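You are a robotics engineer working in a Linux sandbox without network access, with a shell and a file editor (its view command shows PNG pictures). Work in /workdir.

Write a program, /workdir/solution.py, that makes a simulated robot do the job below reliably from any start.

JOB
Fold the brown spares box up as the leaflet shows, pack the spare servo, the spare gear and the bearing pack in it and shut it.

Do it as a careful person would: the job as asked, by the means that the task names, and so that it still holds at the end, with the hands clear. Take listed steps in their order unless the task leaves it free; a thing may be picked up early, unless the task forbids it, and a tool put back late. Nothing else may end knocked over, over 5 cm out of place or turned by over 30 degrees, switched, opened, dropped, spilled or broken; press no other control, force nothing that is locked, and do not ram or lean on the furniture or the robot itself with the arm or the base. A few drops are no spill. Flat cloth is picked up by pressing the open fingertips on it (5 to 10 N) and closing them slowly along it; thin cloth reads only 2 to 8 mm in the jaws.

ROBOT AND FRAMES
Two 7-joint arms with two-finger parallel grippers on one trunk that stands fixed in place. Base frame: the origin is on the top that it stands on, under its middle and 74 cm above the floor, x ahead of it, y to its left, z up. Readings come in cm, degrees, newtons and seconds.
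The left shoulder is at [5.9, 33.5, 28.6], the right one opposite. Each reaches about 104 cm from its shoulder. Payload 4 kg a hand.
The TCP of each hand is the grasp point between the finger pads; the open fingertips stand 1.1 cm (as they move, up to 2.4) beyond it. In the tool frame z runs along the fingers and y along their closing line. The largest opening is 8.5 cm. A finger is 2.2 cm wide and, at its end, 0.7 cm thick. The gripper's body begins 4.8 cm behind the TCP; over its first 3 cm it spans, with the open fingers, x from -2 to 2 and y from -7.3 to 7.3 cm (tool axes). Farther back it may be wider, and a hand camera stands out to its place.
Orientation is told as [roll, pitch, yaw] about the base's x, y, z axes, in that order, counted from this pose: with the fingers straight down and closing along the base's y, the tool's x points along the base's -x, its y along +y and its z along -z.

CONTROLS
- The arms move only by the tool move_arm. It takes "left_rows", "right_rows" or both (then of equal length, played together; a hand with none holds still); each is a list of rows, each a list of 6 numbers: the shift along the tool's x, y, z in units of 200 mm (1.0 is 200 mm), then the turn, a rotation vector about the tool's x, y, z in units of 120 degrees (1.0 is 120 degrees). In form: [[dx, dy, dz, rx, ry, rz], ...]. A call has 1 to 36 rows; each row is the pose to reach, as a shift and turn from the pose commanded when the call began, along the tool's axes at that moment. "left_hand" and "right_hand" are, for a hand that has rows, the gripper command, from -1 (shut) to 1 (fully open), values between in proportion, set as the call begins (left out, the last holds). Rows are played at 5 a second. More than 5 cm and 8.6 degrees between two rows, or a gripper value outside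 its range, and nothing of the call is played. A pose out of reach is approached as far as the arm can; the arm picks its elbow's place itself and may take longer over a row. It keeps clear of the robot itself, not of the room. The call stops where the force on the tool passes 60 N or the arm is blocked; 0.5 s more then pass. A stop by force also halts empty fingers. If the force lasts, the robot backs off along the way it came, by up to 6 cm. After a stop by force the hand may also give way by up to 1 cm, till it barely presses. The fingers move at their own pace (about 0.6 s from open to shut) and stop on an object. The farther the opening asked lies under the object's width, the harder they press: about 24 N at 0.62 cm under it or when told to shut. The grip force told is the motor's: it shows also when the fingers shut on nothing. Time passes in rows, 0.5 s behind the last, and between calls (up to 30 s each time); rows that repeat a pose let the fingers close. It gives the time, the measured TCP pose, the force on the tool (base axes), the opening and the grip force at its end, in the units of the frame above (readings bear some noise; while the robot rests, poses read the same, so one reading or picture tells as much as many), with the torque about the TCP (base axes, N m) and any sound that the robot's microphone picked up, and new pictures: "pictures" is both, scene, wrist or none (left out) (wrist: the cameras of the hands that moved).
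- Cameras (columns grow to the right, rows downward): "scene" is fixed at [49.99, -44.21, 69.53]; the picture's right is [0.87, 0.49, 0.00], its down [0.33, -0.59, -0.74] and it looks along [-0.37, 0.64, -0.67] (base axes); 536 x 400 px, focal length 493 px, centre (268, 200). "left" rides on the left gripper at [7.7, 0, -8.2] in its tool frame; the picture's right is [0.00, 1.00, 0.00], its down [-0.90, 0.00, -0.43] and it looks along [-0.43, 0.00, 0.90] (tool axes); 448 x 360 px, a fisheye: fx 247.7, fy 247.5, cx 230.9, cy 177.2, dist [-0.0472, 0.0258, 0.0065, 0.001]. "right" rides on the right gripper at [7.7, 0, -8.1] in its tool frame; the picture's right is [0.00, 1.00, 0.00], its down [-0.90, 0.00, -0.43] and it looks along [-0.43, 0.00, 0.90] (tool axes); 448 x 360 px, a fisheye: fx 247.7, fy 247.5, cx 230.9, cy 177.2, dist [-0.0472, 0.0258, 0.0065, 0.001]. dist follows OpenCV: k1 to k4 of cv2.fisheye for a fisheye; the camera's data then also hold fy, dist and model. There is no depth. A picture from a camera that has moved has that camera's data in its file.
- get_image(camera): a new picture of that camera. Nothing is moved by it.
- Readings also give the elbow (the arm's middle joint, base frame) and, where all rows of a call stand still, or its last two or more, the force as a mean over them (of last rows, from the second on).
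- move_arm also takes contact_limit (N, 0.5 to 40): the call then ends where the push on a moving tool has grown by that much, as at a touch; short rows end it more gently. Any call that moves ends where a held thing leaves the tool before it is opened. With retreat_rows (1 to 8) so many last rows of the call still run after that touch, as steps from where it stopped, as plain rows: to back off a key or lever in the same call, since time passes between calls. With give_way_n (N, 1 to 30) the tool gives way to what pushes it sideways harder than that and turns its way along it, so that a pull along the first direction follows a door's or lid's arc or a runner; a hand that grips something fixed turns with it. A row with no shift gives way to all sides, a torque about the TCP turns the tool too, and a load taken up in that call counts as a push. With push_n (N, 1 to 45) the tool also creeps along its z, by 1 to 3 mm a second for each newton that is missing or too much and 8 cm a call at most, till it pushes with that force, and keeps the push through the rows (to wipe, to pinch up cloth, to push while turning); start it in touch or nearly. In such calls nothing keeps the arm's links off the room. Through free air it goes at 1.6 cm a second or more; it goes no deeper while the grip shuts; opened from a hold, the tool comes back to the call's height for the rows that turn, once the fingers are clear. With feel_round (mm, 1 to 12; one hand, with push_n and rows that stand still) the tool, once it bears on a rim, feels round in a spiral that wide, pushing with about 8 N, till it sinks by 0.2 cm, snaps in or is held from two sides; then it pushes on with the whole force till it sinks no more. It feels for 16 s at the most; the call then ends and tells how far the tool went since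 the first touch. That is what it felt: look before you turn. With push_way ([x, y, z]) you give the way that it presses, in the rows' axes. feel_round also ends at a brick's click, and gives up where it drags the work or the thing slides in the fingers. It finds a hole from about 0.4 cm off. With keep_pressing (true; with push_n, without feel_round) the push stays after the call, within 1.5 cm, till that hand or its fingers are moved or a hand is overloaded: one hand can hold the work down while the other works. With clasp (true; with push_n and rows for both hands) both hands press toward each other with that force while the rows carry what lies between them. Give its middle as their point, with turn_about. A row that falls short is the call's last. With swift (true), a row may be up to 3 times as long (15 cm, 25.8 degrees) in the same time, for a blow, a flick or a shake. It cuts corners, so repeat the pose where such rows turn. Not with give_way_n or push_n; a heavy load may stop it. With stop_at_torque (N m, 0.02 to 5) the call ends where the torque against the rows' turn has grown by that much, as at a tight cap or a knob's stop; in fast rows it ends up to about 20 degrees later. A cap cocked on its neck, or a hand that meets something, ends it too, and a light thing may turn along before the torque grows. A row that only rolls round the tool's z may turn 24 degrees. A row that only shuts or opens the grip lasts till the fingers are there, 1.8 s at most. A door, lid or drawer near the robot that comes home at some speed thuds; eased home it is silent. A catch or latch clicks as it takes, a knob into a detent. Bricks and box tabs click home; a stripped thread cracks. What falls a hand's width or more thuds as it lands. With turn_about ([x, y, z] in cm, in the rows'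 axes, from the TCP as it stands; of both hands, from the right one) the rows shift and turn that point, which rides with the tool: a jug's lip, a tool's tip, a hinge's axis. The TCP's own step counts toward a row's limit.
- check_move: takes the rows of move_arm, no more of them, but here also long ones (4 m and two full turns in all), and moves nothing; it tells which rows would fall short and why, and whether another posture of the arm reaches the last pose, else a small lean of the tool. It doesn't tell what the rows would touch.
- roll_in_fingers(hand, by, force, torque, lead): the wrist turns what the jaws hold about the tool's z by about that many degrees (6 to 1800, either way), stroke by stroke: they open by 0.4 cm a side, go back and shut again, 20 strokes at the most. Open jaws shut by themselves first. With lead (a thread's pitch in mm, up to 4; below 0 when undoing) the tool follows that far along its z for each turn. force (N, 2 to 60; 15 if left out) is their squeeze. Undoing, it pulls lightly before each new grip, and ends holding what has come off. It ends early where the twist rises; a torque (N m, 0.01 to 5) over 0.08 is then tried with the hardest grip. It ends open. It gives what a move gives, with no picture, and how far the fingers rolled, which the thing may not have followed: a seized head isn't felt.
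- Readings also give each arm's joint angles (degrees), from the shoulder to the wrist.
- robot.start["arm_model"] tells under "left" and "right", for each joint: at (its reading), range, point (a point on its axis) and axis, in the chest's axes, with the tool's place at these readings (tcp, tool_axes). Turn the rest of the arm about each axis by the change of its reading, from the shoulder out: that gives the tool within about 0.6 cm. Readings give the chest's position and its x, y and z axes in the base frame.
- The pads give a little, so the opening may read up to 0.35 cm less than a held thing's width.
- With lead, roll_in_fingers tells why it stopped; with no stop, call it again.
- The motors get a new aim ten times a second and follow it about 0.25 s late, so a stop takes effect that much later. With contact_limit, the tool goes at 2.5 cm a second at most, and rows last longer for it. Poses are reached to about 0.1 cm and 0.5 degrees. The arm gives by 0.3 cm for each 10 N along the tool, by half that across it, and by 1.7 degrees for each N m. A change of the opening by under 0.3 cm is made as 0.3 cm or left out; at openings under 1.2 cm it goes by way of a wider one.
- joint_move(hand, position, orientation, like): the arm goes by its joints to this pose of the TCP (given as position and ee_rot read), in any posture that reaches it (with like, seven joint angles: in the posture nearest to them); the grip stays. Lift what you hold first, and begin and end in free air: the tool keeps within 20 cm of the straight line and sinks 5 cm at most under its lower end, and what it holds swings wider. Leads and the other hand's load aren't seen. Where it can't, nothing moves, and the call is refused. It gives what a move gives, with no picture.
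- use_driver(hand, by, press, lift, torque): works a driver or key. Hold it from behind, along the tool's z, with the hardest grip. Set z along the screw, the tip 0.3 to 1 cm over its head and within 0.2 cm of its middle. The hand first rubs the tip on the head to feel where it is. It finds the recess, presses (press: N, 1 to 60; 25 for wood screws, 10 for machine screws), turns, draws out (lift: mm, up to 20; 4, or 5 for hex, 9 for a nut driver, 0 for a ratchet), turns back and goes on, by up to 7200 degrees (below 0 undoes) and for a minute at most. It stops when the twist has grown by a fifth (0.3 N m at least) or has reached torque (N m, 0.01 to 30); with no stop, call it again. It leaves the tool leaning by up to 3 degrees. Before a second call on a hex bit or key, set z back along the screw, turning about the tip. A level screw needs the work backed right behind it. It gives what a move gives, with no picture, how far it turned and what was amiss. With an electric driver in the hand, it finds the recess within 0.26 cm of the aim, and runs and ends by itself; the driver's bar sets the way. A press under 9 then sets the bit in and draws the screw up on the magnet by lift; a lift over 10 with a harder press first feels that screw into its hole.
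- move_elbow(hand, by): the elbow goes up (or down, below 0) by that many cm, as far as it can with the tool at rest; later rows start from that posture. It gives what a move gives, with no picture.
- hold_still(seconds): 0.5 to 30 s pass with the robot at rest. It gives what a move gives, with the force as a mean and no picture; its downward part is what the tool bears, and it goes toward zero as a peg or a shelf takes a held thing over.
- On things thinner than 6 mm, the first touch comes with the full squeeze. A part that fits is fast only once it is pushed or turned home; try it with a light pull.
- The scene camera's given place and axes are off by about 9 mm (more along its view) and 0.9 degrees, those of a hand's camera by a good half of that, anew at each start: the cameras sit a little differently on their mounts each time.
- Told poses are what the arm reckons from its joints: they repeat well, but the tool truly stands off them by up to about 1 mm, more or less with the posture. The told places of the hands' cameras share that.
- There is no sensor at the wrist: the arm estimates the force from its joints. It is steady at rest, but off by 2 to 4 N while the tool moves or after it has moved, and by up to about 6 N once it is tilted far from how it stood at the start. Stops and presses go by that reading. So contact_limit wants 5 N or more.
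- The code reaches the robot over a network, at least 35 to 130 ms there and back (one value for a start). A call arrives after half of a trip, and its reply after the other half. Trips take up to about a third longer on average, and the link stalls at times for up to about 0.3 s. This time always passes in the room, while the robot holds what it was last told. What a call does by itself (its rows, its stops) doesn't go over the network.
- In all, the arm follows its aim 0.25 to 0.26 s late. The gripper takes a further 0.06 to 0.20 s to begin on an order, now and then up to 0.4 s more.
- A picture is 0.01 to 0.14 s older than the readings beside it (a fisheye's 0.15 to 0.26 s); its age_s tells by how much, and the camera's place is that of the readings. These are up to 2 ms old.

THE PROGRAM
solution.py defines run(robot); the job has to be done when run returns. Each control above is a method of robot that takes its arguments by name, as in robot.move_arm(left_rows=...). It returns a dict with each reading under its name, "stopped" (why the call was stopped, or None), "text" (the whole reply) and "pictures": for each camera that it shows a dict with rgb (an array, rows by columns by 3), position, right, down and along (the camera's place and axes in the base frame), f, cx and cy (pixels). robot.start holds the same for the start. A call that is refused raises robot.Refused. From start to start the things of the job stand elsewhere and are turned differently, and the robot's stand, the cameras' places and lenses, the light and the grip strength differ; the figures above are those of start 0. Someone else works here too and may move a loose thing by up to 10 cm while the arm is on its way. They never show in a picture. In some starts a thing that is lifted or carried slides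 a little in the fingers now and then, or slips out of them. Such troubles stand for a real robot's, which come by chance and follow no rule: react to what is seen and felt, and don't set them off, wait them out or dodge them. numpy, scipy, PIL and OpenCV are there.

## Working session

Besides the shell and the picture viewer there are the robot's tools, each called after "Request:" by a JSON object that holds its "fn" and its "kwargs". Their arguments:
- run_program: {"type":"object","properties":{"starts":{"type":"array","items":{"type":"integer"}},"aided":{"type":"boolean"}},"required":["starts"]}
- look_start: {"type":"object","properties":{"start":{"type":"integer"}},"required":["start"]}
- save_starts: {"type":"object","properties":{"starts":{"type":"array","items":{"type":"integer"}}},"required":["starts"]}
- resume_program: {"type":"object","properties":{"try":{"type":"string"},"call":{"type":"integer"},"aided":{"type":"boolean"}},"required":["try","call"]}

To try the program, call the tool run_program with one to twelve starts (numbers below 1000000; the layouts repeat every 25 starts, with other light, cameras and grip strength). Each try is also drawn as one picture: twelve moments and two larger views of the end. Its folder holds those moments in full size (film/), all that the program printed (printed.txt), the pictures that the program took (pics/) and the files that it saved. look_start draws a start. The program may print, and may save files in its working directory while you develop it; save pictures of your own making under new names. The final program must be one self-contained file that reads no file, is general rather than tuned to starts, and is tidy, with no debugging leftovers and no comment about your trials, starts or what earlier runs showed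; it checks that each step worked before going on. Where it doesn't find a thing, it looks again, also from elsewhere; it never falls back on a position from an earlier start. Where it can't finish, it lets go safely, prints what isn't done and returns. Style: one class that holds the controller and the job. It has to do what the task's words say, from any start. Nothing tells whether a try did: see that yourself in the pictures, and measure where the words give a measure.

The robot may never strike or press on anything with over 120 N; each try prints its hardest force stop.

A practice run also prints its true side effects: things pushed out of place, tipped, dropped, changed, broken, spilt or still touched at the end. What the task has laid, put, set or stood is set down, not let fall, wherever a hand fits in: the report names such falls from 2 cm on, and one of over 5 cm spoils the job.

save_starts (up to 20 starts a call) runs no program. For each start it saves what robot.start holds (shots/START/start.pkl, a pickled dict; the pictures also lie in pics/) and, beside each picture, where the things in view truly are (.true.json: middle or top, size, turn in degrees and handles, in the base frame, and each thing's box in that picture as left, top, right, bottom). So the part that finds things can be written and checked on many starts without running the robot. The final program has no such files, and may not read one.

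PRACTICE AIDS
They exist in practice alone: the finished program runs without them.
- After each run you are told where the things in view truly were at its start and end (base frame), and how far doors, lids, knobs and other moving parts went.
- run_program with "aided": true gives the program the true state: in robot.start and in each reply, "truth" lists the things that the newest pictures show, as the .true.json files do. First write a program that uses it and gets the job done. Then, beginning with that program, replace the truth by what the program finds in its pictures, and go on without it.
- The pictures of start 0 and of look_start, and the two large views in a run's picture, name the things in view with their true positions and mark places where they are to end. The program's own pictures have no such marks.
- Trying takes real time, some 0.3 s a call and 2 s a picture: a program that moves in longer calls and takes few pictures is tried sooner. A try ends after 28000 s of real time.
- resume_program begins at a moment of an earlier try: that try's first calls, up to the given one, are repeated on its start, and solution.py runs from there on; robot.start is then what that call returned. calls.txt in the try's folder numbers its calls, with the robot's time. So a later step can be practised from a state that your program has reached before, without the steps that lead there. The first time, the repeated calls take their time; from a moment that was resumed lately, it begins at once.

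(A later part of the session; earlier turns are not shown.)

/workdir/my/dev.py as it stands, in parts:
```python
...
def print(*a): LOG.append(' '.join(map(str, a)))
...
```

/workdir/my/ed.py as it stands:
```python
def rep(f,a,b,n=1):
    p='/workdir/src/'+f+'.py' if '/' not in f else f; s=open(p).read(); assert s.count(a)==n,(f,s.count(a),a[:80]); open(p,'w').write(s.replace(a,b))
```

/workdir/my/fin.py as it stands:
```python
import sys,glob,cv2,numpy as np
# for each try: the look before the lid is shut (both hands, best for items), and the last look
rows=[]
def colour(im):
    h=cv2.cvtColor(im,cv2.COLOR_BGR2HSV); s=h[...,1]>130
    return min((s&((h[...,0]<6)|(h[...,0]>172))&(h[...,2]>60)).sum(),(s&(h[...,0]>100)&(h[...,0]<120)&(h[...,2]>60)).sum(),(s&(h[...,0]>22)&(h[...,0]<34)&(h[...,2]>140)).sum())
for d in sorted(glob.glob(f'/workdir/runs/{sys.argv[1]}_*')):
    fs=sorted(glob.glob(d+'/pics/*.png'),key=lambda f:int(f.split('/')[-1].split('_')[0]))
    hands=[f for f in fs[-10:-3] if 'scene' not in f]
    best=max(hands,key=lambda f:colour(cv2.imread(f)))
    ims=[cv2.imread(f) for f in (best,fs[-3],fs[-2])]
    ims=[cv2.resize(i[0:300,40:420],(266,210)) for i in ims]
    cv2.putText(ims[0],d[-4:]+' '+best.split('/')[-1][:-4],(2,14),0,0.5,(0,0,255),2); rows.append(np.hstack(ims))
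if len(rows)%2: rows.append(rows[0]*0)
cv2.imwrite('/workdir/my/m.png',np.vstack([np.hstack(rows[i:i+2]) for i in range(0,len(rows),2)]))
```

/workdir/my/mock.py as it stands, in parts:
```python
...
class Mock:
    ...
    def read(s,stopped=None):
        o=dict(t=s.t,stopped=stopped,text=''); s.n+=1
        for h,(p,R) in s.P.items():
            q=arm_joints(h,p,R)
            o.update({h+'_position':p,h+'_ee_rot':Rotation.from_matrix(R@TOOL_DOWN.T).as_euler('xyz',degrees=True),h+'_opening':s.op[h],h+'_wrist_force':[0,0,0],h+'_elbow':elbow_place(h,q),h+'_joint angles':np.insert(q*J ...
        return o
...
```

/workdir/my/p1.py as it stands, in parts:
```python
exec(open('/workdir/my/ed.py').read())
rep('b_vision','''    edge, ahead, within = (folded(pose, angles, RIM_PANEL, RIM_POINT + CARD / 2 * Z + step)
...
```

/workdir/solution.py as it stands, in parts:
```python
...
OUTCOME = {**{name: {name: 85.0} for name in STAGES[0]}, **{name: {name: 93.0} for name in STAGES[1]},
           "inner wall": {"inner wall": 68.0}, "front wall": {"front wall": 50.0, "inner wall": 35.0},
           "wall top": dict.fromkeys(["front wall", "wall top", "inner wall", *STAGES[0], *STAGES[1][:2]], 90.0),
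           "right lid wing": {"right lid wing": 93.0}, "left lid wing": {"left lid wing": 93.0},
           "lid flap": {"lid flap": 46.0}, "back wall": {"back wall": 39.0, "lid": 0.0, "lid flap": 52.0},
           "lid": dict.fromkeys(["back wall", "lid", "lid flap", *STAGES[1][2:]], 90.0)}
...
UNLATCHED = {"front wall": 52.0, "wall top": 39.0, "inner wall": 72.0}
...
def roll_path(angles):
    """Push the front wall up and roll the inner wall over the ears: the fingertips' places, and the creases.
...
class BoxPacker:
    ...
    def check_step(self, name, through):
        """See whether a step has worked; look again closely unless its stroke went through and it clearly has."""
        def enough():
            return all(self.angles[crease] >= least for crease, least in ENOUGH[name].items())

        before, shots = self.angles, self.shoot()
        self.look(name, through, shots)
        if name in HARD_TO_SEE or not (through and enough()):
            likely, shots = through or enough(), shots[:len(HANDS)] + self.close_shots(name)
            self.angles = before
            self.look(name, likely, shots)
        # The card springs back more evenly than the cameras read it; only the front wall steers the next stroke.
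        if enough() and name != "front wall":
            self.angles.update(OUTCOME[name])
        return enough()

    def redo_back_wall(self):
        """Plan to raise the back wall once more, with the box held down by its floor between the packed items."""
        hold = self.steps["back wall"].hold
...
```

```bash
cd /workdir && python - <<'E'
exec(open('/workdir/my/ed.py').read())
rep('f_job', '''            self.angles.update(OUTCOME[name])
        return enough()
''', '''            self.angles.update(OUTCOME[name])
        elif name == "wall top":                # how far that has been rolled over is felt better than it is seen
            self.angles.update({crease: before.get(crease, 0.0) for crease in ("wall top", "inner wall")})
        return enough()
''')
E
cat src/*.py > solution.py && python -m py_compile solution.py && cp solution.py my/solution_152.py && rm -rf my/src_152 && cp -r src my/src_152; awk 'length>120' solution.py | wc -l; diff my/solution_149.py solution.py
python - <<'E'
exec(open('/workdir/solution.py').read())
class S(BoxPacker):
    def __init__(s, felt, seen): s.angles={'right side':85.,'left side':85.,**felt}; s.seen=seen
    def shoot(s,*a): return []
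    def close_shots(s,n): return []
    def look(s,*a): s.angles={**s.angles,**OUTCOME['wall top'],'front wall':s.seen}
for felt,seen,through in (({'front wall':50.,'inner wall':55.},46.,False),(UNLATCHED,50.,False),(UNLATCHED,89.,True)):
    s=S(felt,seen); r=s.check_step('wall top',through)
    print(r,{k:s.angles[k] for k in ('front wall','wall top','inner wall')},len(roll_path(s.angles)[0]),roll_path(s.angles)[0][6])
E
```

```text
0
2210,2211c2210,2214
<         """Keep the fingers flat against the inner wall and draw it down, by friction and by the step above the pads."""
<         frame = spin(Z, self.pose[2])
---
>         """Keep the fingers flat against the inner wall and draw it down, by friction and by the step above the pads.
> 
>         Returns whether they felt it; if not, it has sprung up again before it was rolled over.
>         """
>         frame, felt = spin(Z, self.pose[2]), False
2213a2217
>             felt = felt or self.clicked or max(squeeze, press) > 10.0
2217c2221
<                 return
---
>                 break
2221c2225,2226
<                 return
---
>                 break
>         return felt
2249d2253
<             self.angles.update(UNLATCHED)
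2251c2255,2257
<                 self.rub_down(hand, lean)
---
>                 if not self.rub_down(hand, lean):
>                     break
>                 self.angles.update(UNLATCHED)
2356a2363,2364
>         elif name == "wall top":                # how far that has been rolled over is felt better than it is seen
>             self.angles.update({crease: before.get(crease, 0.0) for crease in ("wall top", "inner wall")})
False {'front wall': 46.0, 'wall top': 0.0, 'inner wall': 55.0} 14 [ 0.  -5.   6.8]
False {'front wall': 50.0, 'wall top': 39.0, 'inner wall': 72.0} 12 [ 0.  -5.3  5. ]
True {'front wall': 90.0, 'wall top': 90.0, 'inner wall': 90.0} 11 [ 0.  -4.6  4.2]
```

Request:
{"fn": "run_program", "kwargs": {"starts": [358021,902010,174016,639014,480002,796023,125005,547000,263004,881011,709018,416013]}}

```text
start 358021: the program ran to its end; ended at 1651 s after 953 calls; force stops 0; side effects: none; picture: runs/152_start358021/film.png
truly, at the start (base frame, cm): brown spares box middle [19.6, -4.7, 0.2], turned -14.0 degrees; spare servo middle [21.2, -30.4, 1.0], turned 49.0 degrees; brown spares box inside top [19.6, -4.5, 0.3], turned -14.0 degrees; spare gear middle [0.6, -24.8, 1.0], turned 7.0 degrees; bearing pack middle [20.4, 36.5, 1.1], turned 2.0 degrees; brown spares box right lid wing middle [35.0, 12.1, 0.2], turned to 0.0 degrees (shut 90.0, open 0.0); brown spares box right back ear middle [33.7, 2.2, 0.2], turned to 0.0 degrees (shut 90.0, open 0.0); brown spares box right front ear middle [28.9, -17.5, 0.2], turned to -0.0 degrees (shut 90.0, open 0.0); brown spares box right side middle [31.3, -7.5, 0.2], turned to 0.0 degrees (shut 90.0, open 0.0); brown spares box lid middle [24.2, 14.4, 0.2], turned to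 -0.0 degrees (shut 90.0, open 0.0); brown spares box lid flap middle [26.4, 23.2, 0.2], turned to 0.0 degrees (shut 90.0, open 0.0)
truly, at the end (base frame, cm): brown spares box inside top [22.7, -39.6, 0.3], turned -14.0 degrees
truly, parts that move: brown spares box right lid wing turns from 90 (shut) to 0 (open) degrees: 0 at the start, 0 to 161.8 on the way, 96.1 at the end; brown spares box right back ear turns from 90 (shut) to 0 (open) degrees: 0 at the start, -10.2 to 153 on the way, 89.4 at the end; brown spares box right front ear turns from 90 (shut) to 0 (open) degrees: -0 at the start, -10.2 to 158.3 on the way, 89.6 at the end; brown spares box right side turns from 90 (shut) to 0 (open) degrees: 0 at the start, 0 to 139.4 on the way, 89.9 at the end; brown spares box lid turns from 90 (shut) to 0 (open) degrees: -0 at the start, -0.2 to 94.7 on the way, 94.7 at the end; brown spares box lid flap turns from 90 (shut) to 0 (open) degrees: 0 at the start, 0 to 96 on the way, 84.1 at the end; brown spares box inner wall turns from 90 (shut) to 0 (open) degrees: -0 at the start, -0 to 128.6 on the way, 94.6 at the end; brown spares box wall top turns from 90 (shut) to 0 (open) degrees: -0 at the start, -2.1 to 89.6 on the way, 85.2 at the end
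The box is folded, packed and shut.

start 902010: the program ran to its end; ended at 1746 s after 969 calls; force stops 0; side effects: none; picture: runs/152_start902010/film.png
truly, at the start (base frame, cm): brown spares box middle [5.9, -13.8, 0.2], turned -178.0 degrees; spare servo middle [0.0, 17.6, 1.0], turned 65.0 degrees; brown spares box inside top [5.9, -14.0, 0.3], turned -178.0 degrees; bearing pack middle [20.2, -61.3, 1.1], turned -19.0 degrees; box leaflet middle [39.0, -23.3, 13.3], turned -107.0 degrees
truly, at the end (base frame, cm): brown spares box inside top [32.9, 28.0, 0.3], turned 122.0 degrees; box leaflet middle [39.0, -23.3, 13.3], turned -107.0 degrees
truly, parts that move: brown spares box inner wall turns from 90 (shut) to 0 (open) degrees: 0 at the start, -1.2 to 125.9 on the way, 95.2 at the end; brown spares box wall top turns from 90 (shut) to 0 (open) degrees: -0 at the start, -0 to 90.6 on the way, 85.3 at the end; brown spares box front wall turns from 90 (shut) to 0 (open) degrees: -0 at the start, -0 to 91.9 on the way, 89.5 at the end; brown spares box right front ear turns from 90 (shut) to 0 (open) degrees: -0 at the start, -7.1 to 156.8 on the way, 89.6 at the end; brown spares box left front ear turns from 90 (shut) to 0 (open) degrees: -0 at the start, -8.5 to 165.1 on the way, 89.6 at the end; brown spares box right side turns from 90 (shut) to 0 (open) degrees: 0 at the start, 0 to 138 on the way, 89.6 at the end; brown spares box left side turns from 90 (shut) to 0 (open) degrees: 0 at the start, 0 to 138.6 on the way, 89.8 at the end; brown spares box left back ear turns from 90 (shut) to 0 (open) degrees: 0 at the start, -8.5 to 155.9 on the way, 89.4 at the end
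The box is folded, packed and shut.

start 174016: the program ran to its end; ended at 1488 s after 874 calls; force stops 0; side effects: none; picture: runs/152_start174016/film.png
truly, at the start (base frame, cm): brown spares box middle [27.2, 38.5, 0.2], turned 151.0 degrees; spare servo middle [31.5, 63.1, 1.0], turned 170.0 degrees; brown spares box inside top [27.1, 38.4, 0.3], turned 151.0 degrees; spare gear middle [46.9, 57.7, 1.0], turned -30.0 degrees; bearing pack middle [12.6, 7.8, 1.1], turned 143.0 degrees; box leaflet middle [31.6, -3.4, 13.3], turned -150.0 degrees; brown spares box inner wall middle [34.8, 52.0, 0.2], turned to 0.0 degrees (shut 90.0, open 0.0); brown spares box wall top middle [33.5, 49.7, 0.2], turned to -0.0 degrees (shut 90.0, open 0.0); brown spares box front wall middle [32.1, 47.3, 0.2], turned to -0.0 degrees (shut 90.0, open 0.0); brown spares box left front ear middle [42.7, 41.6, 0.2], turned to -0.0 degrees (shut 90.0, open 0.0); brown spares box left lid wing middle [27.1, 15.7, 0.2], turned to 0.0 degrees (shut 90.0, open 0.0); brown spares box right front ear middle [21.7, 53.3, 0.2], turned to -0.0 degrees (shut 90.0, open 0.0); brown spares box left back ear middle [32.8, 23.9, 0.2], turned to 0.0 degrees (shut 90.0, open 0.0); brown spares box left side middle [37.7, 32.6, 0.2], turned to 0.0 degrees (shut 90.0, open 0.0); brown spares box lid middle [17.6, 21.4, 0.2], turned to 0.0 degrees (shut 90.0, open 0.0); brown spares box lid flap middle [13.2, 13.4, 0.2], turned to 0.0 degrees (shut 90.0, open 0.0)
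truly, at the end (base frame, cm): brown spares box inside top [27.4, 23.9, 0.3], turned -29.0 degrees; box leaflet middle [31.6, -3.4, 13.3], turned -150.0 degrees; brown spares box wall top middle [23.8, 17.4, 5.0], turned to 85.8 degrees (shut 90.0, open 0.0); brown spares box front wall middle [23.6, 17.1, 2.6], turned to 89.4 degrees (shut 90.0, open 0.0); brown spares box inner wall middle [24.0, 17.7, 2.6], turned to 93.9 degrees (shut 90.0, open 0.0); brown spares box lid flap middle [24.2, 18.1, 2.4], turned to 84.3 degrees (shut 90.0, open 0.0); brown spares box right side middle [35.8, 19.1, 2.6], turned to 89.8 degrees (shut 90.0, open 0.0); brown spares box right lid wing middle [35.5, 19.8, 2.8], turned to 92.5 degrees (shut 90.0, open 0.0); brown spares box lid middle [27.7, 24.4, 4.7], turned to 94.7 degrees (shut 90.0, open 0.0)
truly, parts that move: brown spares box inner wall turns from 90 (shut) to 0 (open) degrees: 0 at the start, 0 to 124.6 on the way, 93.9 at the end; brown spares box wall top turns from 90 (shut) to 0 (open) degrees: -0 at the start, -2.1 to 90.3 on the way, 85.8 at the end; brown spares box front wall turns from 90 (shut) to 0 (open) degrees: -0 at the start, -0 to 91.2 on the way, 89.4 at the end; brown spares box left front ear turns from 90 (shut) to 0 (open) degrees: -0 at the start, -4.7 to 157.5 on the way, 89.6 at the end; brown spares box left lid wing turns from 90 (shut) to 0 (open) degrees: 0 at the start, 0 to 158.8 on the way, 94.2 at the end; brown spares box right front ear turns from 90 (shut) to 0 (open) degrees: -0 at the start, -8.6 to 156.7 on the way, 89.6 at the end; brown spares box left back ear turns from 90 (shut) to 0 (open) degrees: 0 at the start, -4.7 to 154.1 on the way, 89.4 at the end; brown spares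 box left side turns from 90 (shut) to 0 (open) degrees: 0 at the start, 0 to 136.8 on the way, 89.6 at the end
The box is folded, packed and shut.

start 639014: the simulator could not run this start; take another

start 480002: the program ran to its end; ended at 1625 s after 907 calls; force stops 0; side effects: none; picture: runs/152_start480002/film.png
truly, at the start (base frame, cm): brown spares box middle [16.3, 16.0, 0.2], turned 176.0 degrees; spare servo middle [15.5, 42.8, 1.0], turned -163.0 degrees; brown spares box inside top [16.2, 15.9, 0.3], turned 176.0 degrees; spare gear middle [7.9, 56.5, 1.0], turned -140.0 degrees; bearing pack middle [16.5, -24.0, 1.1], turned -45.0 degrees; box leaflet middle [43.7, 15.2, 13.3], turned -103.0 degrees; brown spares box left back ear middle [27.6, 5.3, 0.2], turned to 0.0 degrees (shut 90.0, open 0.0); brown spares box left side middle [28.3, 15.3, 0.2], turned to 0.0 degrees (shut 90.0, open 0.0); brown spares box left lid wing middle [26.0, -4.6, 0.2], turned to 0.0 degrees (shut 90.0, open 0.0); brown spares box left front ear middle [28.9, 25.5, 0.2], turned to -0.0 degrees (shut 90.0, open 0.0); brown spares box back wall middle [15.6, 6.0, 0.2], turned to -0.0 degrees (shut 90.0, open 0.0); brown spares box lid middle [15.0, -3.5, 0.2], turned to 0.0 degrees (shut 90.0, open 0.0); brown spares box front wall middle [16.9, 26.1, 0.2], turned to -0.0 degrees (shut 90.0, open 0.0); brown spares box wall top middle [17.1, 28.8, 0.2], turned to -0.0 degrees (shut 90.0, open 0.0); brown spares box lid flap middle [14.4, -12.6, 0.2], turned to 0.0 degrees (shut 90.0, open 0.0)
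truly, at the end (base frame, cm): box leaflet middle [43.7, 15.2, 13.3], turned -103.0 degrees
truly, parts that move: brown spares box left back ear turns from 90 (shut) to 0 (open) degrees: 0 at the start, -14.9 to 152.2 on the way, 89.4 at the end; brown spares box left side turns from 90 (shut) to 0 (open) degrees: 0 at the start, 0 to 141.7 on the way, 89.8 at the end; brown spares box left lid wing turns from 90 (shut) to 0 (open) degrees: 0 at the start, 0 to 158.5 on the way, 94.1 at the end; brown spares box left front ear turns from 90 (shut) to 0 (open) degrees: -0 at the start, -14.9 to 159.9 on the way, 89.6 at the end; brown spares box back wall turns from 90 (shut) to 0 (open) degrees: -0 at the start, -0.1 to 90.5 on the way, 87.5 at the end; brown spares box lid turns from 90 (shut) to 0 (open) degrees: 0 at the start, -0.4 to 94.8 on the way, 94.8 at the end; brown spares box front wall turns from 90 (shut) to 0 (open) degrees: -0 at the start, -0 to 91.6 on the way, 89.5 at the end; brown spares box wall top turns from 90 (shut) to 0 (open) degrees: -0 at the start, -0.3 to 90.5 on the way, 85.8 at the end
The box is folded, packed and shut.

start 796023: the program ran to its end; ended at 1650 s after 962 calls; force stops 0; side effects: none; picture: runs/152_start796023/film.png
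truly, at the start (base frame, cm): brown spares box middle [10.7, 16.8, 0.2], turned -165.0 degrees; spare servo middle [17.4, 42.6, 1.0], turned 40.0 degrees; brown spares box inside top [10.8, 16.7, 0.3], turned -165.0 degrees; spare gear middle [15.3, 54.2, 1.0], turned 120.0 degrees; bearing pack middle [25.0, -17.1, 1.1], turned 173.0 degrees; box leaflet middle [41.9, 5.5, 13.3], turned -88.0 degrees; brown spares box left lid wing middle [26.7, 0.5, 0.2], turned to 0.0 degrees (shut 90.0, open 0.0); brown spares box left back ear middle [25.0, 10.4, 0.2], turned to 0.0 degrees (shut 90.0, open 0.0); brown spares box lid middle [15.9, -2.1, 0.2], turned to 0.0 degrees (shut 90.0, open 0.0); brown spares box lid flap middle [18.4, -10.9, 0.2], turned to 0.0 degrees (shut 90.0, open 0.0); brown spares box left side middle [22.4, 20.0, 0.2], turned to 0.0 degrees (shut 90.0, open 0.0); brown spares box back wall middle [13.4, 7.1, 0.2], turned to -0.0 degrees (shut 90.0, open 0.0)
truly, at the end (base frame, cm): box leaflet middle [41.9, 5.5, 13.3], turned -88.0 degrees
truly, parts that move: brown spares box left lid wing turns from 90 (shut) to 0 (open) degrees: 0 at the start, 0 to 155 on the way, 92 at the end; brown spares box left back ear turns from 90 (shut) to 0 (open) degrees: 0 at the start, -13.6 to 157.3 on the way, 89.4 at the end; brown spares box lid turns from 90 (shut) to 0 (open) degrees: 0 at the start, -0.2 to 94.7 on the way, 94.7 at the end; brown spares box lid flap turns from 90 (shut) to 0 (open) degrees: 0 at the start, 0 to 99.7 on the way, 84.5 at the end; brown spares box left side turns from 90 (shut) to 0 (open) degrees: 0 at the start, 0 to 141 on the way, 89.7 at the end; brown spares box back wall turns from 90 (shut) to 0 (open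) degrees: -0 at the start, -0.1 to 90.5 on the way, 87.5 at the end; brown spares box right lid wing turns from 90 (shut) to 0 (open) degrees: 0 at the start, 0 to 157 on the way, 93.1 at the end; brown spares box right back ear turns from 90 (shut) to 0 (open) degrees: 0 at the start, -10.8 to 152.6 on the way, 89.4 at the end
The box is folded, packed and shut.

start 125005: the program ran to its end; ended at 1490 s after 861 calls; force stops 0; side effects: none; picture: runs/152_start125005/film.png
truly, at the start (base frame, cm): brown spares box middle [20.2, -8.5, 0.2], turned 166.0 degrees; spare servo middle [33.0, 15.0, 1.0], turned -37.0 degrees; brown spares box inside top [20.1, -8.6, 0.3], turned 166.0 degrees; spare gear middle [11.2, 24.6, 1.0], turned 98.0 degrees; bearing pack middle [23.4, -55.9, 1.1], turned 122.0 degrees; box leaflet middle [50.0, -18.7, 13.3], turned -93.0 degrees; brown spares box left lid wing middle [26.1, -30.5, 0.2], turned to 0.0 degrees (shut 90.0, open 0.0); brown spares box left front ear middle [34.3, -1.4, 0.2], turned to -0.0 degrees (shut 90.0, open 0.0); brown spares box left back ear middle [29.4, -21.1, 0.2], turned to 0.0 degrees (shut 90.0, open 0.0); brown spares box left side middle [31.9, -11.4, 0.2], turned to 0.0 degrees (shut 90.0, open 0.0); brown spares box inner wall middle [23.9, 6.6, 0.2], turned to 0.0 degrees (shut 90.0, open 0.0); brown spares box wall top middle [23.2, 4.0, 0.2], turned to -0.0 degrees (shut 90.0, open 0.0); brown spares box front wall middle [22.6, 1.3, 0.2], turned to -0.0 degrees (shut 90.0, open 0.0); brown spares box lid middle [15.4, -27.5, 0.2], turned to 0.0 degrees (shut 90.0, open 0.0); brown spares box lid flap middle [13.2, -36.4, 0.2], turned to 0.0 degrees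 (shut 90.0, open 0.0); brown spares box back wall middle [17.7, -18.3, 0.2], turned to -0.0 degrees (shut 90.0, open 0.0)
truly, at the end (base frame, cm): brown spares box inside top [35.1, 27.8, 0.3], turned 121.0 degrees; box leaflet middle [50.0, -18.7, 13.3], turned -93.0 degrees
truly, parts that move: brown spares box left lid wing turns from 90 (shut) to 0 (open) degrees: 0 at the start, 0 to 157.8 on the way, 93.8 at the end; brown spares box left front ear turns from 90 (shut) to 0 (open) degrees: -0 at the start, -10.3 to 156.3 on the way, 89.6 at the end; brown spares box left back ear turns from 90 (shut) to 0 (open) degrees: 0 at the start, -10.3 to 155.9 on the way, 89.4 at the end; brown spares box left side turns from 90 (shut) to 0 (open) degrees: 0 at the start, 0 to 139.5 on the way, 89.8 at the end; brown spares box inner wall turns from 90 (shut) to 0 (open) degrees: 0 at the start, -1.1 to 125.5 on the way, 93.1 at the end; brown spares box wall top turns from 90 (shut) to 0 (open) degrees: -0 at the start, -0 to 90.6 on the way, 86.5 at the end; brown spares box front wall turns from 90 (shut) to 0 (open) degrees: -0 at the start, -0 to 91.5 on the way, 89.4 at the end; brown spares box lid turns from 90 (shut) to 0 (open) degrees: 0 at the start, -0.2 to 94.8 on the way, 94.8 at the end
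The box is folded, packed and shut.

start 547000: the program ran to its end; ended at 1522 s after 883 calls; force stops 0; side effects: none; picture: runs/152_start547000/film.png
truly, at the start (base frame, cm): brown spares box middle [15.9, 13.5, 0.2], turned 9.0 degrees; spare servo middle [16.8, -14.1, 1.0], turned -32.0 degrees; brown spares box inside top [15.9, 13.7, 0.3], turned 9.0 degrees; spare gear middle [4.2, -11.8, 1.0], turned -132.0 degrees; bearing pack middle [17.8, 60.9, 1.1], turned -113.0 degrees; brown spares box right front ear middle [29.4, 5.3, 0.2], turned to -0.0 degrees (shut 90.0, open 0.0); brown spares box right side middle [27.8, 15.4, 0.2], turned to 0.0 degrees (shut 90.0, open 0.0); brown spares box wall top middle [17.9, 0.9, 0.2], turned to -0.0 degrees (shut 90.0, open 0.0); brown spares box inner wall middle [18.3, -1.8, 0.2], turned to 0.0 degrees (shut 90.0, open 0.0); brown spares box front wall middle [17.5, 3.6, 0.2], turned to -0.0 degrees (shut 90.0, open 0.0); brown spares box right back ear middle [26.3, 25.3, 0.2], turned to 0.0 degrees (shut 90.0, open 0.0); brown spares box right lid wing middle [23.7, 34.9, 0.2], turned to 0.0 degrees (shut 90.0, open 0.0); brown spares box back wall middle [14.3, 23.5, 0.2], turned to -0.0 degrees (shut 90.0, open 0.0); brown spares box left front ear middle [5.6, 1.5, 0.2], turned to -0.0 degrees (shut 90.0, open 0.0); brown spares box left side middle [4.0, 11.7, 0.2], turned to 0.0 degrees (shut 90.0, open 0.0)
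truly, at the end (base frame, cm): 
truly, parts that move: brown spares box right front ear turns from 90 (shut) to 0 (open) degrees: -0 at the start, -11.6 to 160 on the way, 89.6 at the end; brown spares box right side turns from 90 (shut) to 0 (open) degrees: 0 at the start, 0 to 140.1 on the way, 89.6 at the end; brown spares box wall top turns from 90 (shut) to 0 (open) degrees: -0 at the start, -2 to 91.2 on the way, 87.1 at the end; brown spares box inner wall turns from 90 (shut) to 0 (open) degrees: 0 at the start, 0 to 125.1 on the way, 92.6 at the end; brown spares box front wall turns from 90 (shut) to 0 (open) degrees: -0 at the start, -0 to 91.1 on the way, 89.4 at the end; brown spares box right back ear turns from 90 (shut) to 0 (open) degrees: 0 at the start, -11.6 to 153.3 on the way, 89.4 at the end; brown spares box right lid wing turns from 90 (shut) to 0 (open) degrees: 0 at the start, 0 to 161.1 on the way, 95.6 at the end; brown spares box back wall turns from 90 (shut) to 0 (open) degrees: -0 at the start, -0.5 to 90.6 on the way, 87.5 at the end
The box is folded, packed and shut.

start 263004: the program ran to its end; ended at 1532 s after 885 calls; force stops 0; side effects: none; picture: runs/152_start263004/film.png
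truly, at the start (base frame, cm): brown spares box middle [24.6, -30.2, 0.2], turned -15.0 degrees; spare servo middle [23.5, -64.4, 1.0], turned 106.0 degrees; brown spares box inside top [24.6, -30.0, 0.3], turned -15.0 degrees; spare gear middle [-0.6, -61.9, 1.0], turned 177.0 degrees; bearing pack middle [29.8, 9.6, 1.1], turned -143.0 degrees; brown spares box right front ear middle [33.7, -43.1, 0.2], turned to -0.0 degrees (shut 90.0, open 0.0); brown spares box right lid wing middle [40.3, -13.7, 0.2], turned to 0.0 degrees (shut 90.0, open 0.0); brown spares box right side middle [36.3, -33.2, 0.2], turned to 0.0 degrees (shut 90.0, open 0.0); brown spares box lid flap middle [31.9, -2.4, 0.2], turned to 0.0 degrees (shut 90.0, open 0.0); brown spares box right back ear middle [38.8, -23.5, 0.2], turned to 0.0 degrees (shut 90.0, open 0.0); brown spares box inner wall middle [20.7, -45.2, 0.2], turned to -0.0 degrees (shut 90.0, open 0.0); brown spares box wall top middle [21.4, -42.6, 0.2], turned to -0.0 degrees (shut 90.0, open 0.0); brown spares box lid middle [29.6, -11.2, 0.2], turned to -0.0 degrees (shut 90.0, open 0.0); brown spares box front wall middle [22.1, -39.9, 0.2], turned to -0.0 degrees (shut 90.0, open 0.0); brown spares box back wall middle [27.1, -20.4, 0.2], turned to -0.0 degrees (shut 90.0, open 0.0)
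truly, at the end (base frame, cm): 
truly, parts that move: brown spares box right front ear turns from 90 (shut) to 0 (open) degrees: -0 at the start, -13.7 to 159.4 on the way, 89.6 at the end; brown spares box right lid wing turns from 90 (shut) to 0 (open) degrees: 0 at the start, 0 to 163.2 on the way, 97 at the end; brown spares box right side turns from 90 (shut) to 0 (open) degrees: 0 at the start, 0 to 141.1 on the way, 89.7 at the end; brown spares box lid flap turns from 90 (shut) to 0 (open) degrees: 0 at the start, 0 to 98 on the way, 83.7 at the end; brown spares box right back ear turns from 90 (shut) to 0 (open) degrees: 0 at the start, -13.6 to 159.7 on the way, 89.4 at the end; brown spares box inner wall turns from 90 (shut) to 0 (open) degrees: -0 at the start, -0 to 125.5 on the way, 95 at the end; brown spares box wall top turns from 90 (shut) to 0 (open) degrees: -0 at the start, -1.9 to 89.8 on the way, 85.2 at the end; brown spares box lid turns from 90 (shut) to 0 (open) degrees: -0 at the start, -0.4 to 94.7 on the way, 94.7 at the end
The box is folded, packed and shut.

start 881011: the program ran to its end; ended at 1593 s after 969 calls; force stops 0; side effects: none; picture: runs/152_start881011/film.png
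truly, at the start (base frame, cm): brown spares box middle [8.7, 15.9, 0.2], turned -171.0 degrees; spare servo middle [32.1, 42.4, 1.0], turned 49.0 degrees; brown spares box inside top [8.7, 15.7, 0.3], turned -171.0 degrees; spare gear middle [22.0, 40.2, 1.0], turned 1.0 degrees; bearing pack middle [13.0, -21.7, 1.1], turned 163.0 degrees; box leaflet middle [43.5, 1.6, 13.3], turned -103.0 degrees; brown spares box left back ear middle [22.1, 7.8, 0.2], turned to 0.0 degrees (shut 90.0, open 0.0); brown spares box left lid wing middle [22.7, -2.1, 0.2], turned to 0.0 degrees (shut 90.0, open 0.0); brown spares box left side middle [20.6, 17.7, 0.2], turned to 0.0 degrees (shut 90.0, open 0.0); brown spares box left front ear middle [19.0, 27.8, 0.2], turned to -0.0 degrees (shut 90.0, open 0.0)
truly, at the end (base frame, cm): brown spares box inside top [26.7, 27.8, 0.3], turned -21.0 degrees; box leaflet middle [43.5, 1.6, 13.3], turned -103.0 degrees
truly, parts that move: brown spares box left back ear turns from 90 (shut) to 0 (open) degrees: 0 at the start, -9.9 to 157.3 on the way, 89.5 at the end; brown spares box left lid wing turns from 90 (shut) to 0 (open) degrees: 0 at the start, 0 to 156.8 on the way, 93 at the end; brown spares box left side turns from 90 (shut) to 0 (open) degrees: 0 at the start, 0 to 139.3 on the way, 89.6 at the end; brown spares box left front ear turns from 90 (shut) to 0 (open) degrees: -0 at the start, -9.9 to 156.5 on the way, 89.6 at the end; brown spares box inner wall turns from 90 (shut) to 0 (open) degrees: 0 at the start, 0 to 124.6 on the way, 92.1 at the end; brown spares box wall top turns from 90 (shut) to 0 (open) degrees: -0 at the start, -2 to 90.4 on the way, 87.2 at the end; brown spares box front wall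 turns from 90 (shut) to 0 (open) degrees: -0 at the start, -0.1 to 91.3 on the way, 89.4 at the end; brown spares box right front ear turns from 90 (shut) to 0 (open) degrees: -0 at the start, -8.4 to 155.2 on the way, 89.6 at the end
The box is folded, packed and shut.

start 709018: the program ran to its end; ended at 1574 s after 900 calls; force stops 0; side effects: none; picture: runs/152_start709018/film.png
truly, at the start (base frame, cm): brown spares box middle [17.4, -12.8, 0.2], turned 167.0 degrees; spare servo middle [9.2, 10.8, 1.0], turned 89.0 degrees; brown spares box inside top [17.4, -12.9, 0.3], turned 167.0 degrees; spare gear middle [14.6, 21.1, 1.0], turned 44.0 degrees; bearing pack middle [18.1, -49.3, 1.1], turned -10.0 degrees; box leaflet middle [44.4, -25.4, 13.3], turned -98.0 degrees; brown spares box left front ear middle [31.5, -5.5, 0.2], turned to -0.0 degrees (shut 90.0, open 0.0); brown spares box left side middle [29.2, -15.5, 0.2], turned to 0.0 degrees (shut 90.0, open 0.0); brown spares box left lid wing middle [23.7, -34.7, 0.2], turned to 0.0 degrees (shut 90.0, open 0.0); brown spares box wall top middle [20.3, -0.3, 0.2], turned to -0.0 degrees (shut 90.0, open 0.0); brown spares box front wall middle [19.7, -2.9, 0.2], turned to -0.0 degrees (shut 90.0, open 0.0); brown spares box inner wall middle [20.9, 2.3, 0.2], turned to 0.0 degrees (shut 90.0, open 0.0); brown spares box left back ear middle [26.9, -25.2, 0.2], turned to 0.0 degrees (shut 90.0, open 0.0); brown spares box lid middle [13.0, -31.9, 0.2], turned to 0.0 degrees (shut 90.0, open 0.0); brown spares box lid flap middle [10.9, -40.8, 0.2], turned to 0.0 degrees (shut 90.0, open 0.0); brown spares box back wall middle [15.2, -22.6, 0.2], turned to -0.0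 degrees (shut 90.0, open 0.0)
truly, at the end (base frame, cm): brown spares box inside top [35.5, 32.3, 0.3], turned -178.0 degrees; box leaflet middle [44.4, -25.4, 13.3], turned -98.0 degrees
truly, parts that move: brown spares box left front ear turns from 90 (shut) to 0 (open) degrees: -0 at the start, -12.9 to 158.4 on the way, 89.6 at the end; brown spares box left side turns from 90 (shut) to 0 (open) degrees: 0 at the start, 0 to 140.8 on the way, 90 at the end; brown spares box left lid wing turns from 90 (shut) to 0 (open) degrees: 0 at the start, 0 to 159.9 on the way, 95 at the end; brown spares box wall top turns from 90 (shut) to 0 (open) degrees: -0 at the start, -0 to 90.7 on the way, 88.1 at the end; brown spares box front wall turns from 90 (shut) to 0 (open) degrees: -0 at the start, -0 to 90.9 on the way, 89.4 at the end; brown spares box inner wall turns from 90 (shut) to 0 (open) degrees: 0 at the start, 0 to 123.5 on the way, 91.1 at the end; brown spares box left back ear turns from 90 (shut) to 0 (open) degrees: 0 at the start, -12.9 to 159.9 on the way, 89.4 at the end; brown spares box lid turns from 90 (shut) to 0 (open) degrees: 0 at the start, -0.5 to 94.8 on the way, 94.8 at the end
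The box is folded, packed and shut.

start 416013: the program ran to its end; ended at 1577 s after 891 calls; force stops 0; side effects: none; picture: runs/152_start416013/film.png
truly, at the start (base frame, cm): brown spares box middle [13.6, 16.5, 0.2], turned -3.0 degrees; spare servo middle [25.2, -4.2, 1.0], turned 153.0 degrees; brown spares box inside top [13.6, 16.6, 0.3], turned -3.0 degrees; spare gear middle [12.9, -13.5, 1.0], turned -72.0 degrees; bearing pack middle [3.9, 61.7, 1.1], turned 139.0 degrees; brown spares box right front ear middle [25.2, 5.7, 0.2], turned to -0.0 degrees (shut 90.0, open 0.0); brown spares box right side middle [25.6, 15.9, 0.2], turned to 0.0 degrees (shut 90.0, open 0.0); brown spares box right lid wing middle [25.5, 35.9, 0.2], turned to 0.0 degrees (shut 90.0, open 0.0); brown spares box lid flap middle [14.8, 45.2, 0.2], turned to 0.0 degrees (shut 90.0, open 0.0); brown spares box right back ear middle [26.0, 25.9, 0.2], turned to 0.0 degrees (shut 90.0, open 0.0); brown spares box front wall middle [13.1, 6.4, 0.2], turned to -0.0 degrees (shut 90.0, open 0.0); brown spares box wall top middle [13.0, 3.7, 0.2], turned to -0.0 degrees (shut 90.0, open 0.0); brown spares box inner wall middle [12.9, 1.0, 0.2], turned to 0.0 degrees (shut 90.0, open 0.0); brown spares box lid middle [14.4, 36.1, 0.2], turned to 0.0 degrees (shut 90.0, open 0.0); brown spares box back wall middle [14.0, 26.5, 0.2], turned to -0.0 degrees (shut 90.0, open 0.0)
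truly, at the end (base frame, cm): brown spares box inside top [24.3, 38.2, 0.3], turned -2.0 degrees
truly, parts that move: brown spares box right front ear turns from 90 (shut) to 0 (open) degrees: -0 at the start, -13.7 to 157.8 on the way, 89.6 at the end; brown spares box right side turns from 90 (shut) to 0 (open) degrees: 0 at the start, 0 to 141.1 on the way, 89.7 at the end; brown spares box right lid wing turns from 90 (shut) to 0 (open) degrees: 0 at the start, 0 to 159.5 on the way, 94.7 at the end; brown spares box lid flap turns from 90 (shut) to 0 (open) degrees: 0 at the start, 0 to 101.5 on the way, 83.9 at the end; brown spares box right back ear turns from 90 (shut) to 0 (open) degrees: 0 at the start, -13.7 to 153.6 on the way, 89.4 at the end; brown spares box front wall turns from 90 (shut) to 0 (open) degrees: -0 at the start, -0.1 to 91.5 on the way, 89.5 at the end; brown spares box wall top turns from 90 (shut) to 0 (open) degrees: -0 at the start, -1.3 to 90 on the way, 86.4 at the end; brown spares box inner wall turns from 90 (shut) to 0 (open) degrees: 0 at the start, 0 to 126 on the way, 93.5 at the end
The box is folded, packed and shut.
```

```bash
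cd /workdir && python my/fin.py 152; grep -l "Warning\|Traceback" runs/152_*/printed.txt; cmp solution.py my/solution_152.py && cmp solution.py runs/152_start358021/solution.py && echo same
```

```text
same
```

View /workdir/my/m.png

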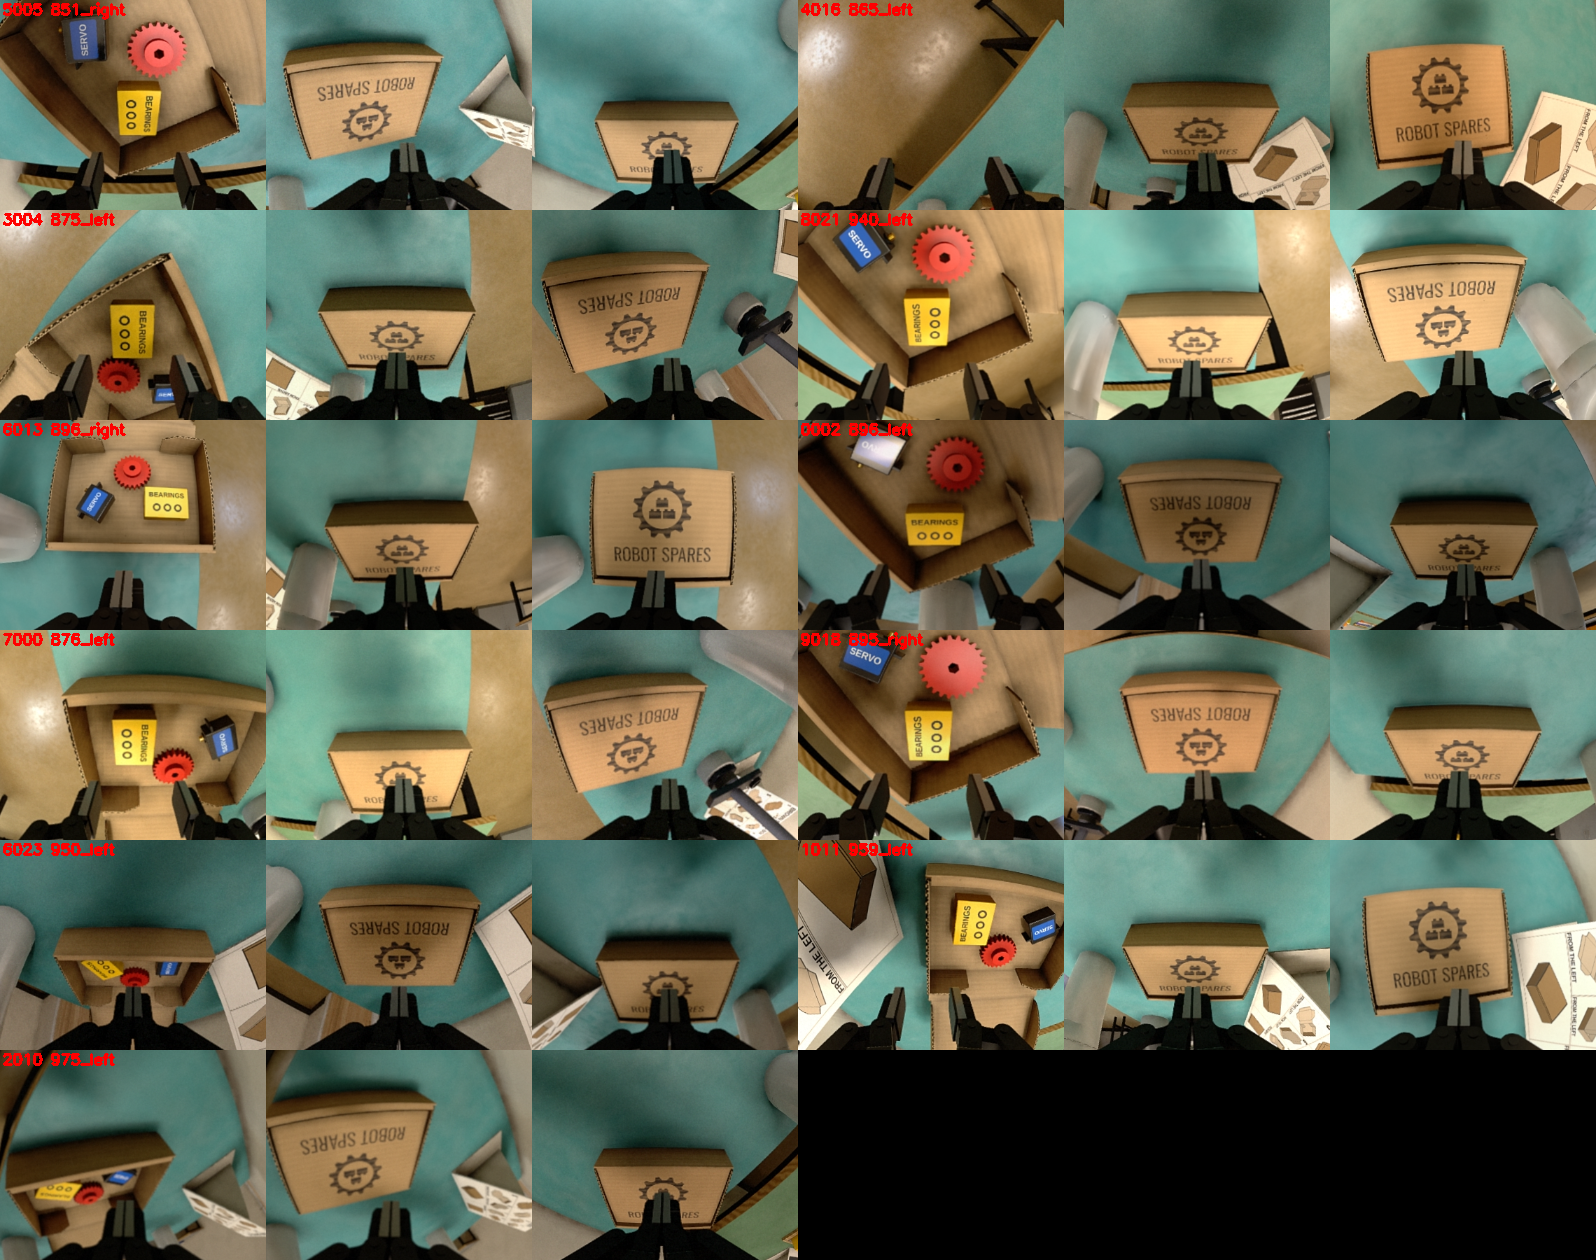

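```bash
cd /workdir && python - <<'E'
import glob,cv2,numpy as np
def num(f): return int(f.split('/')[-1].split('_')[0])
def tile(f):
    im=cv2.resize(cv2.imread(f),(224,180)); cv2.putText(im,f.split('/')[1][-4:]+' '+f.split('/')[-1][:-4],(2,13),0,0.45,(0,255,255),1); return im
def red(f):
    h=cv2.cvtColor(cv2.imread(f),cv2.COLOR_BGR2HSV); return ((h[...,1]>130)&((h[...,0]<5)|(h[...,0]>172))&(h[...,2]>60)).sum()
a=[f for f in sorted(glob.glob('runs/152_start174016/pics/*.png'),key=num) if 'scene' not in f][-9:-2]
b=[f for f in sorted(glob.glob('runs/152_start709018/pics/*.png'),key=num) if 'scene' not in f and red(f)>700]
b=b[:14]; ims=[tile(f) for f in a+b]
while len(ims)%7: ims.append(ims[0]*0)
cv2.imwrite('my/m.png',np.vstack([np.hstack(ims[i:i+7]) for i in range(0,len(ims),7)]))
E
for d in runs/152_*; do awk -v d=$d '{print $4}' $d/calls.txt 2>/dev/null | sort | uniq -c | tr '\n' ' '; echo; done | head -2; grep -h -i -v "^The box" runs/152_*/printed.txt | head; sed -n 1,30p solution.py; grep -n "^class \|^def run" solution.py; grep -n -i "start [0-9]\|trial\|earlier run\|debug" solution.py
```

```text
    170 get_image      84 hold_still      16 joint_move     525 move_arm      66 move_elbow 
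    169 get_image      85 hold_still      11 joint_move     537 move_arm      72 move_elbow 
"""Fold the spares box, pack the servo, the gear and the bearing pack in it, and shut it.

Lengths are in cm, angles in degrees, forces in newtons.  The box frame has its origin under the
middle of the box's floor, x toward the right side wall, y toward the lid and z up.
"""
from types import SimpleNamespace

import cv2
import numpy as np
from scipy.ndimage import map_coordinates
from scipy.optimize import least_squares
from scipy.spatial.distance import cdist
from scipy.spatial.transform import Rotation

HANDS = ("left", "right")
CAMERAS = (*HANDS, "scene")
OTHER = {"left": "right", "right": "left"}
X, Y, Z = np.eye(3)

# ------------------------------------------------------------------------------------ the robot
TOOL_DOWN = np.diag([-1.0, 1.0, -1.0])
SHOULDER = {"left": np.array([6.0, 33.0, 28.58]), "right": np.array([6.0, -33.0, 28.58])}
UPPER_ARM, FOREARM, WRIST = 42.08, 31.43, 30.95
# The arm is planned with its elbow upright, which leaves six joints.
JOINT_LOW = np.array([-150.0, -40.0, 8.0, -130.0, 10.0, -165.0])
JOINT_HIGH = np.array([150.0, 120.0, 143.0, 130.0, 114.0, 165.0])
JOINT_LEVER = np.array([0.8, 0.9, 0.7, 0.4, 0.5, 0.25])    # about how far a degree of each moves the hand
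JOINT_SIGN = {"left": np.array([-1, 1, 1, 1, 1, 1]), "right": np.array([1, 1, 1, -1, 1, -1])}
STRAIGHT_WRIST = 40.0                       # a wrist bent less than this makes the elbow drift aside
TIP = 2.38                                  # shut fingertips, beyond the TCP
1183:class Unfinished(Exception):
1187:class BoxPacker:
2426:def run(robot):
1080:        trials = np.arange(-44.0 if "ear" in name else -6.0, 125.0, 2.0)
1081:        scores = np.array([likeness(views, pose, {**angles, name: a}) for a in trials])
1082:        scores -= 0.25 * np.minimum(np.abs(trials - guess.get(name, 0.0)), 30.0)
1083:        angles[name] = float(trials[np.argmax(np.convolve(scores - scores.min(), [1, 2, 3, 2, 1], "same"))])
```

View /workdir/my/m.png

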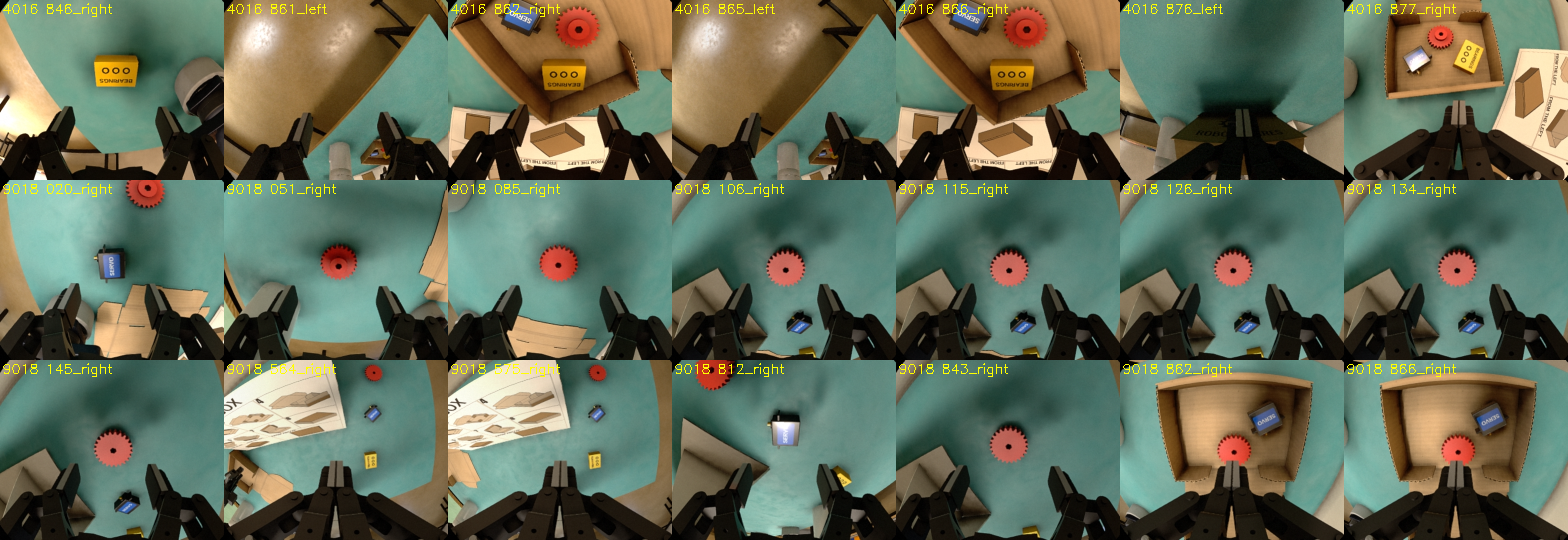

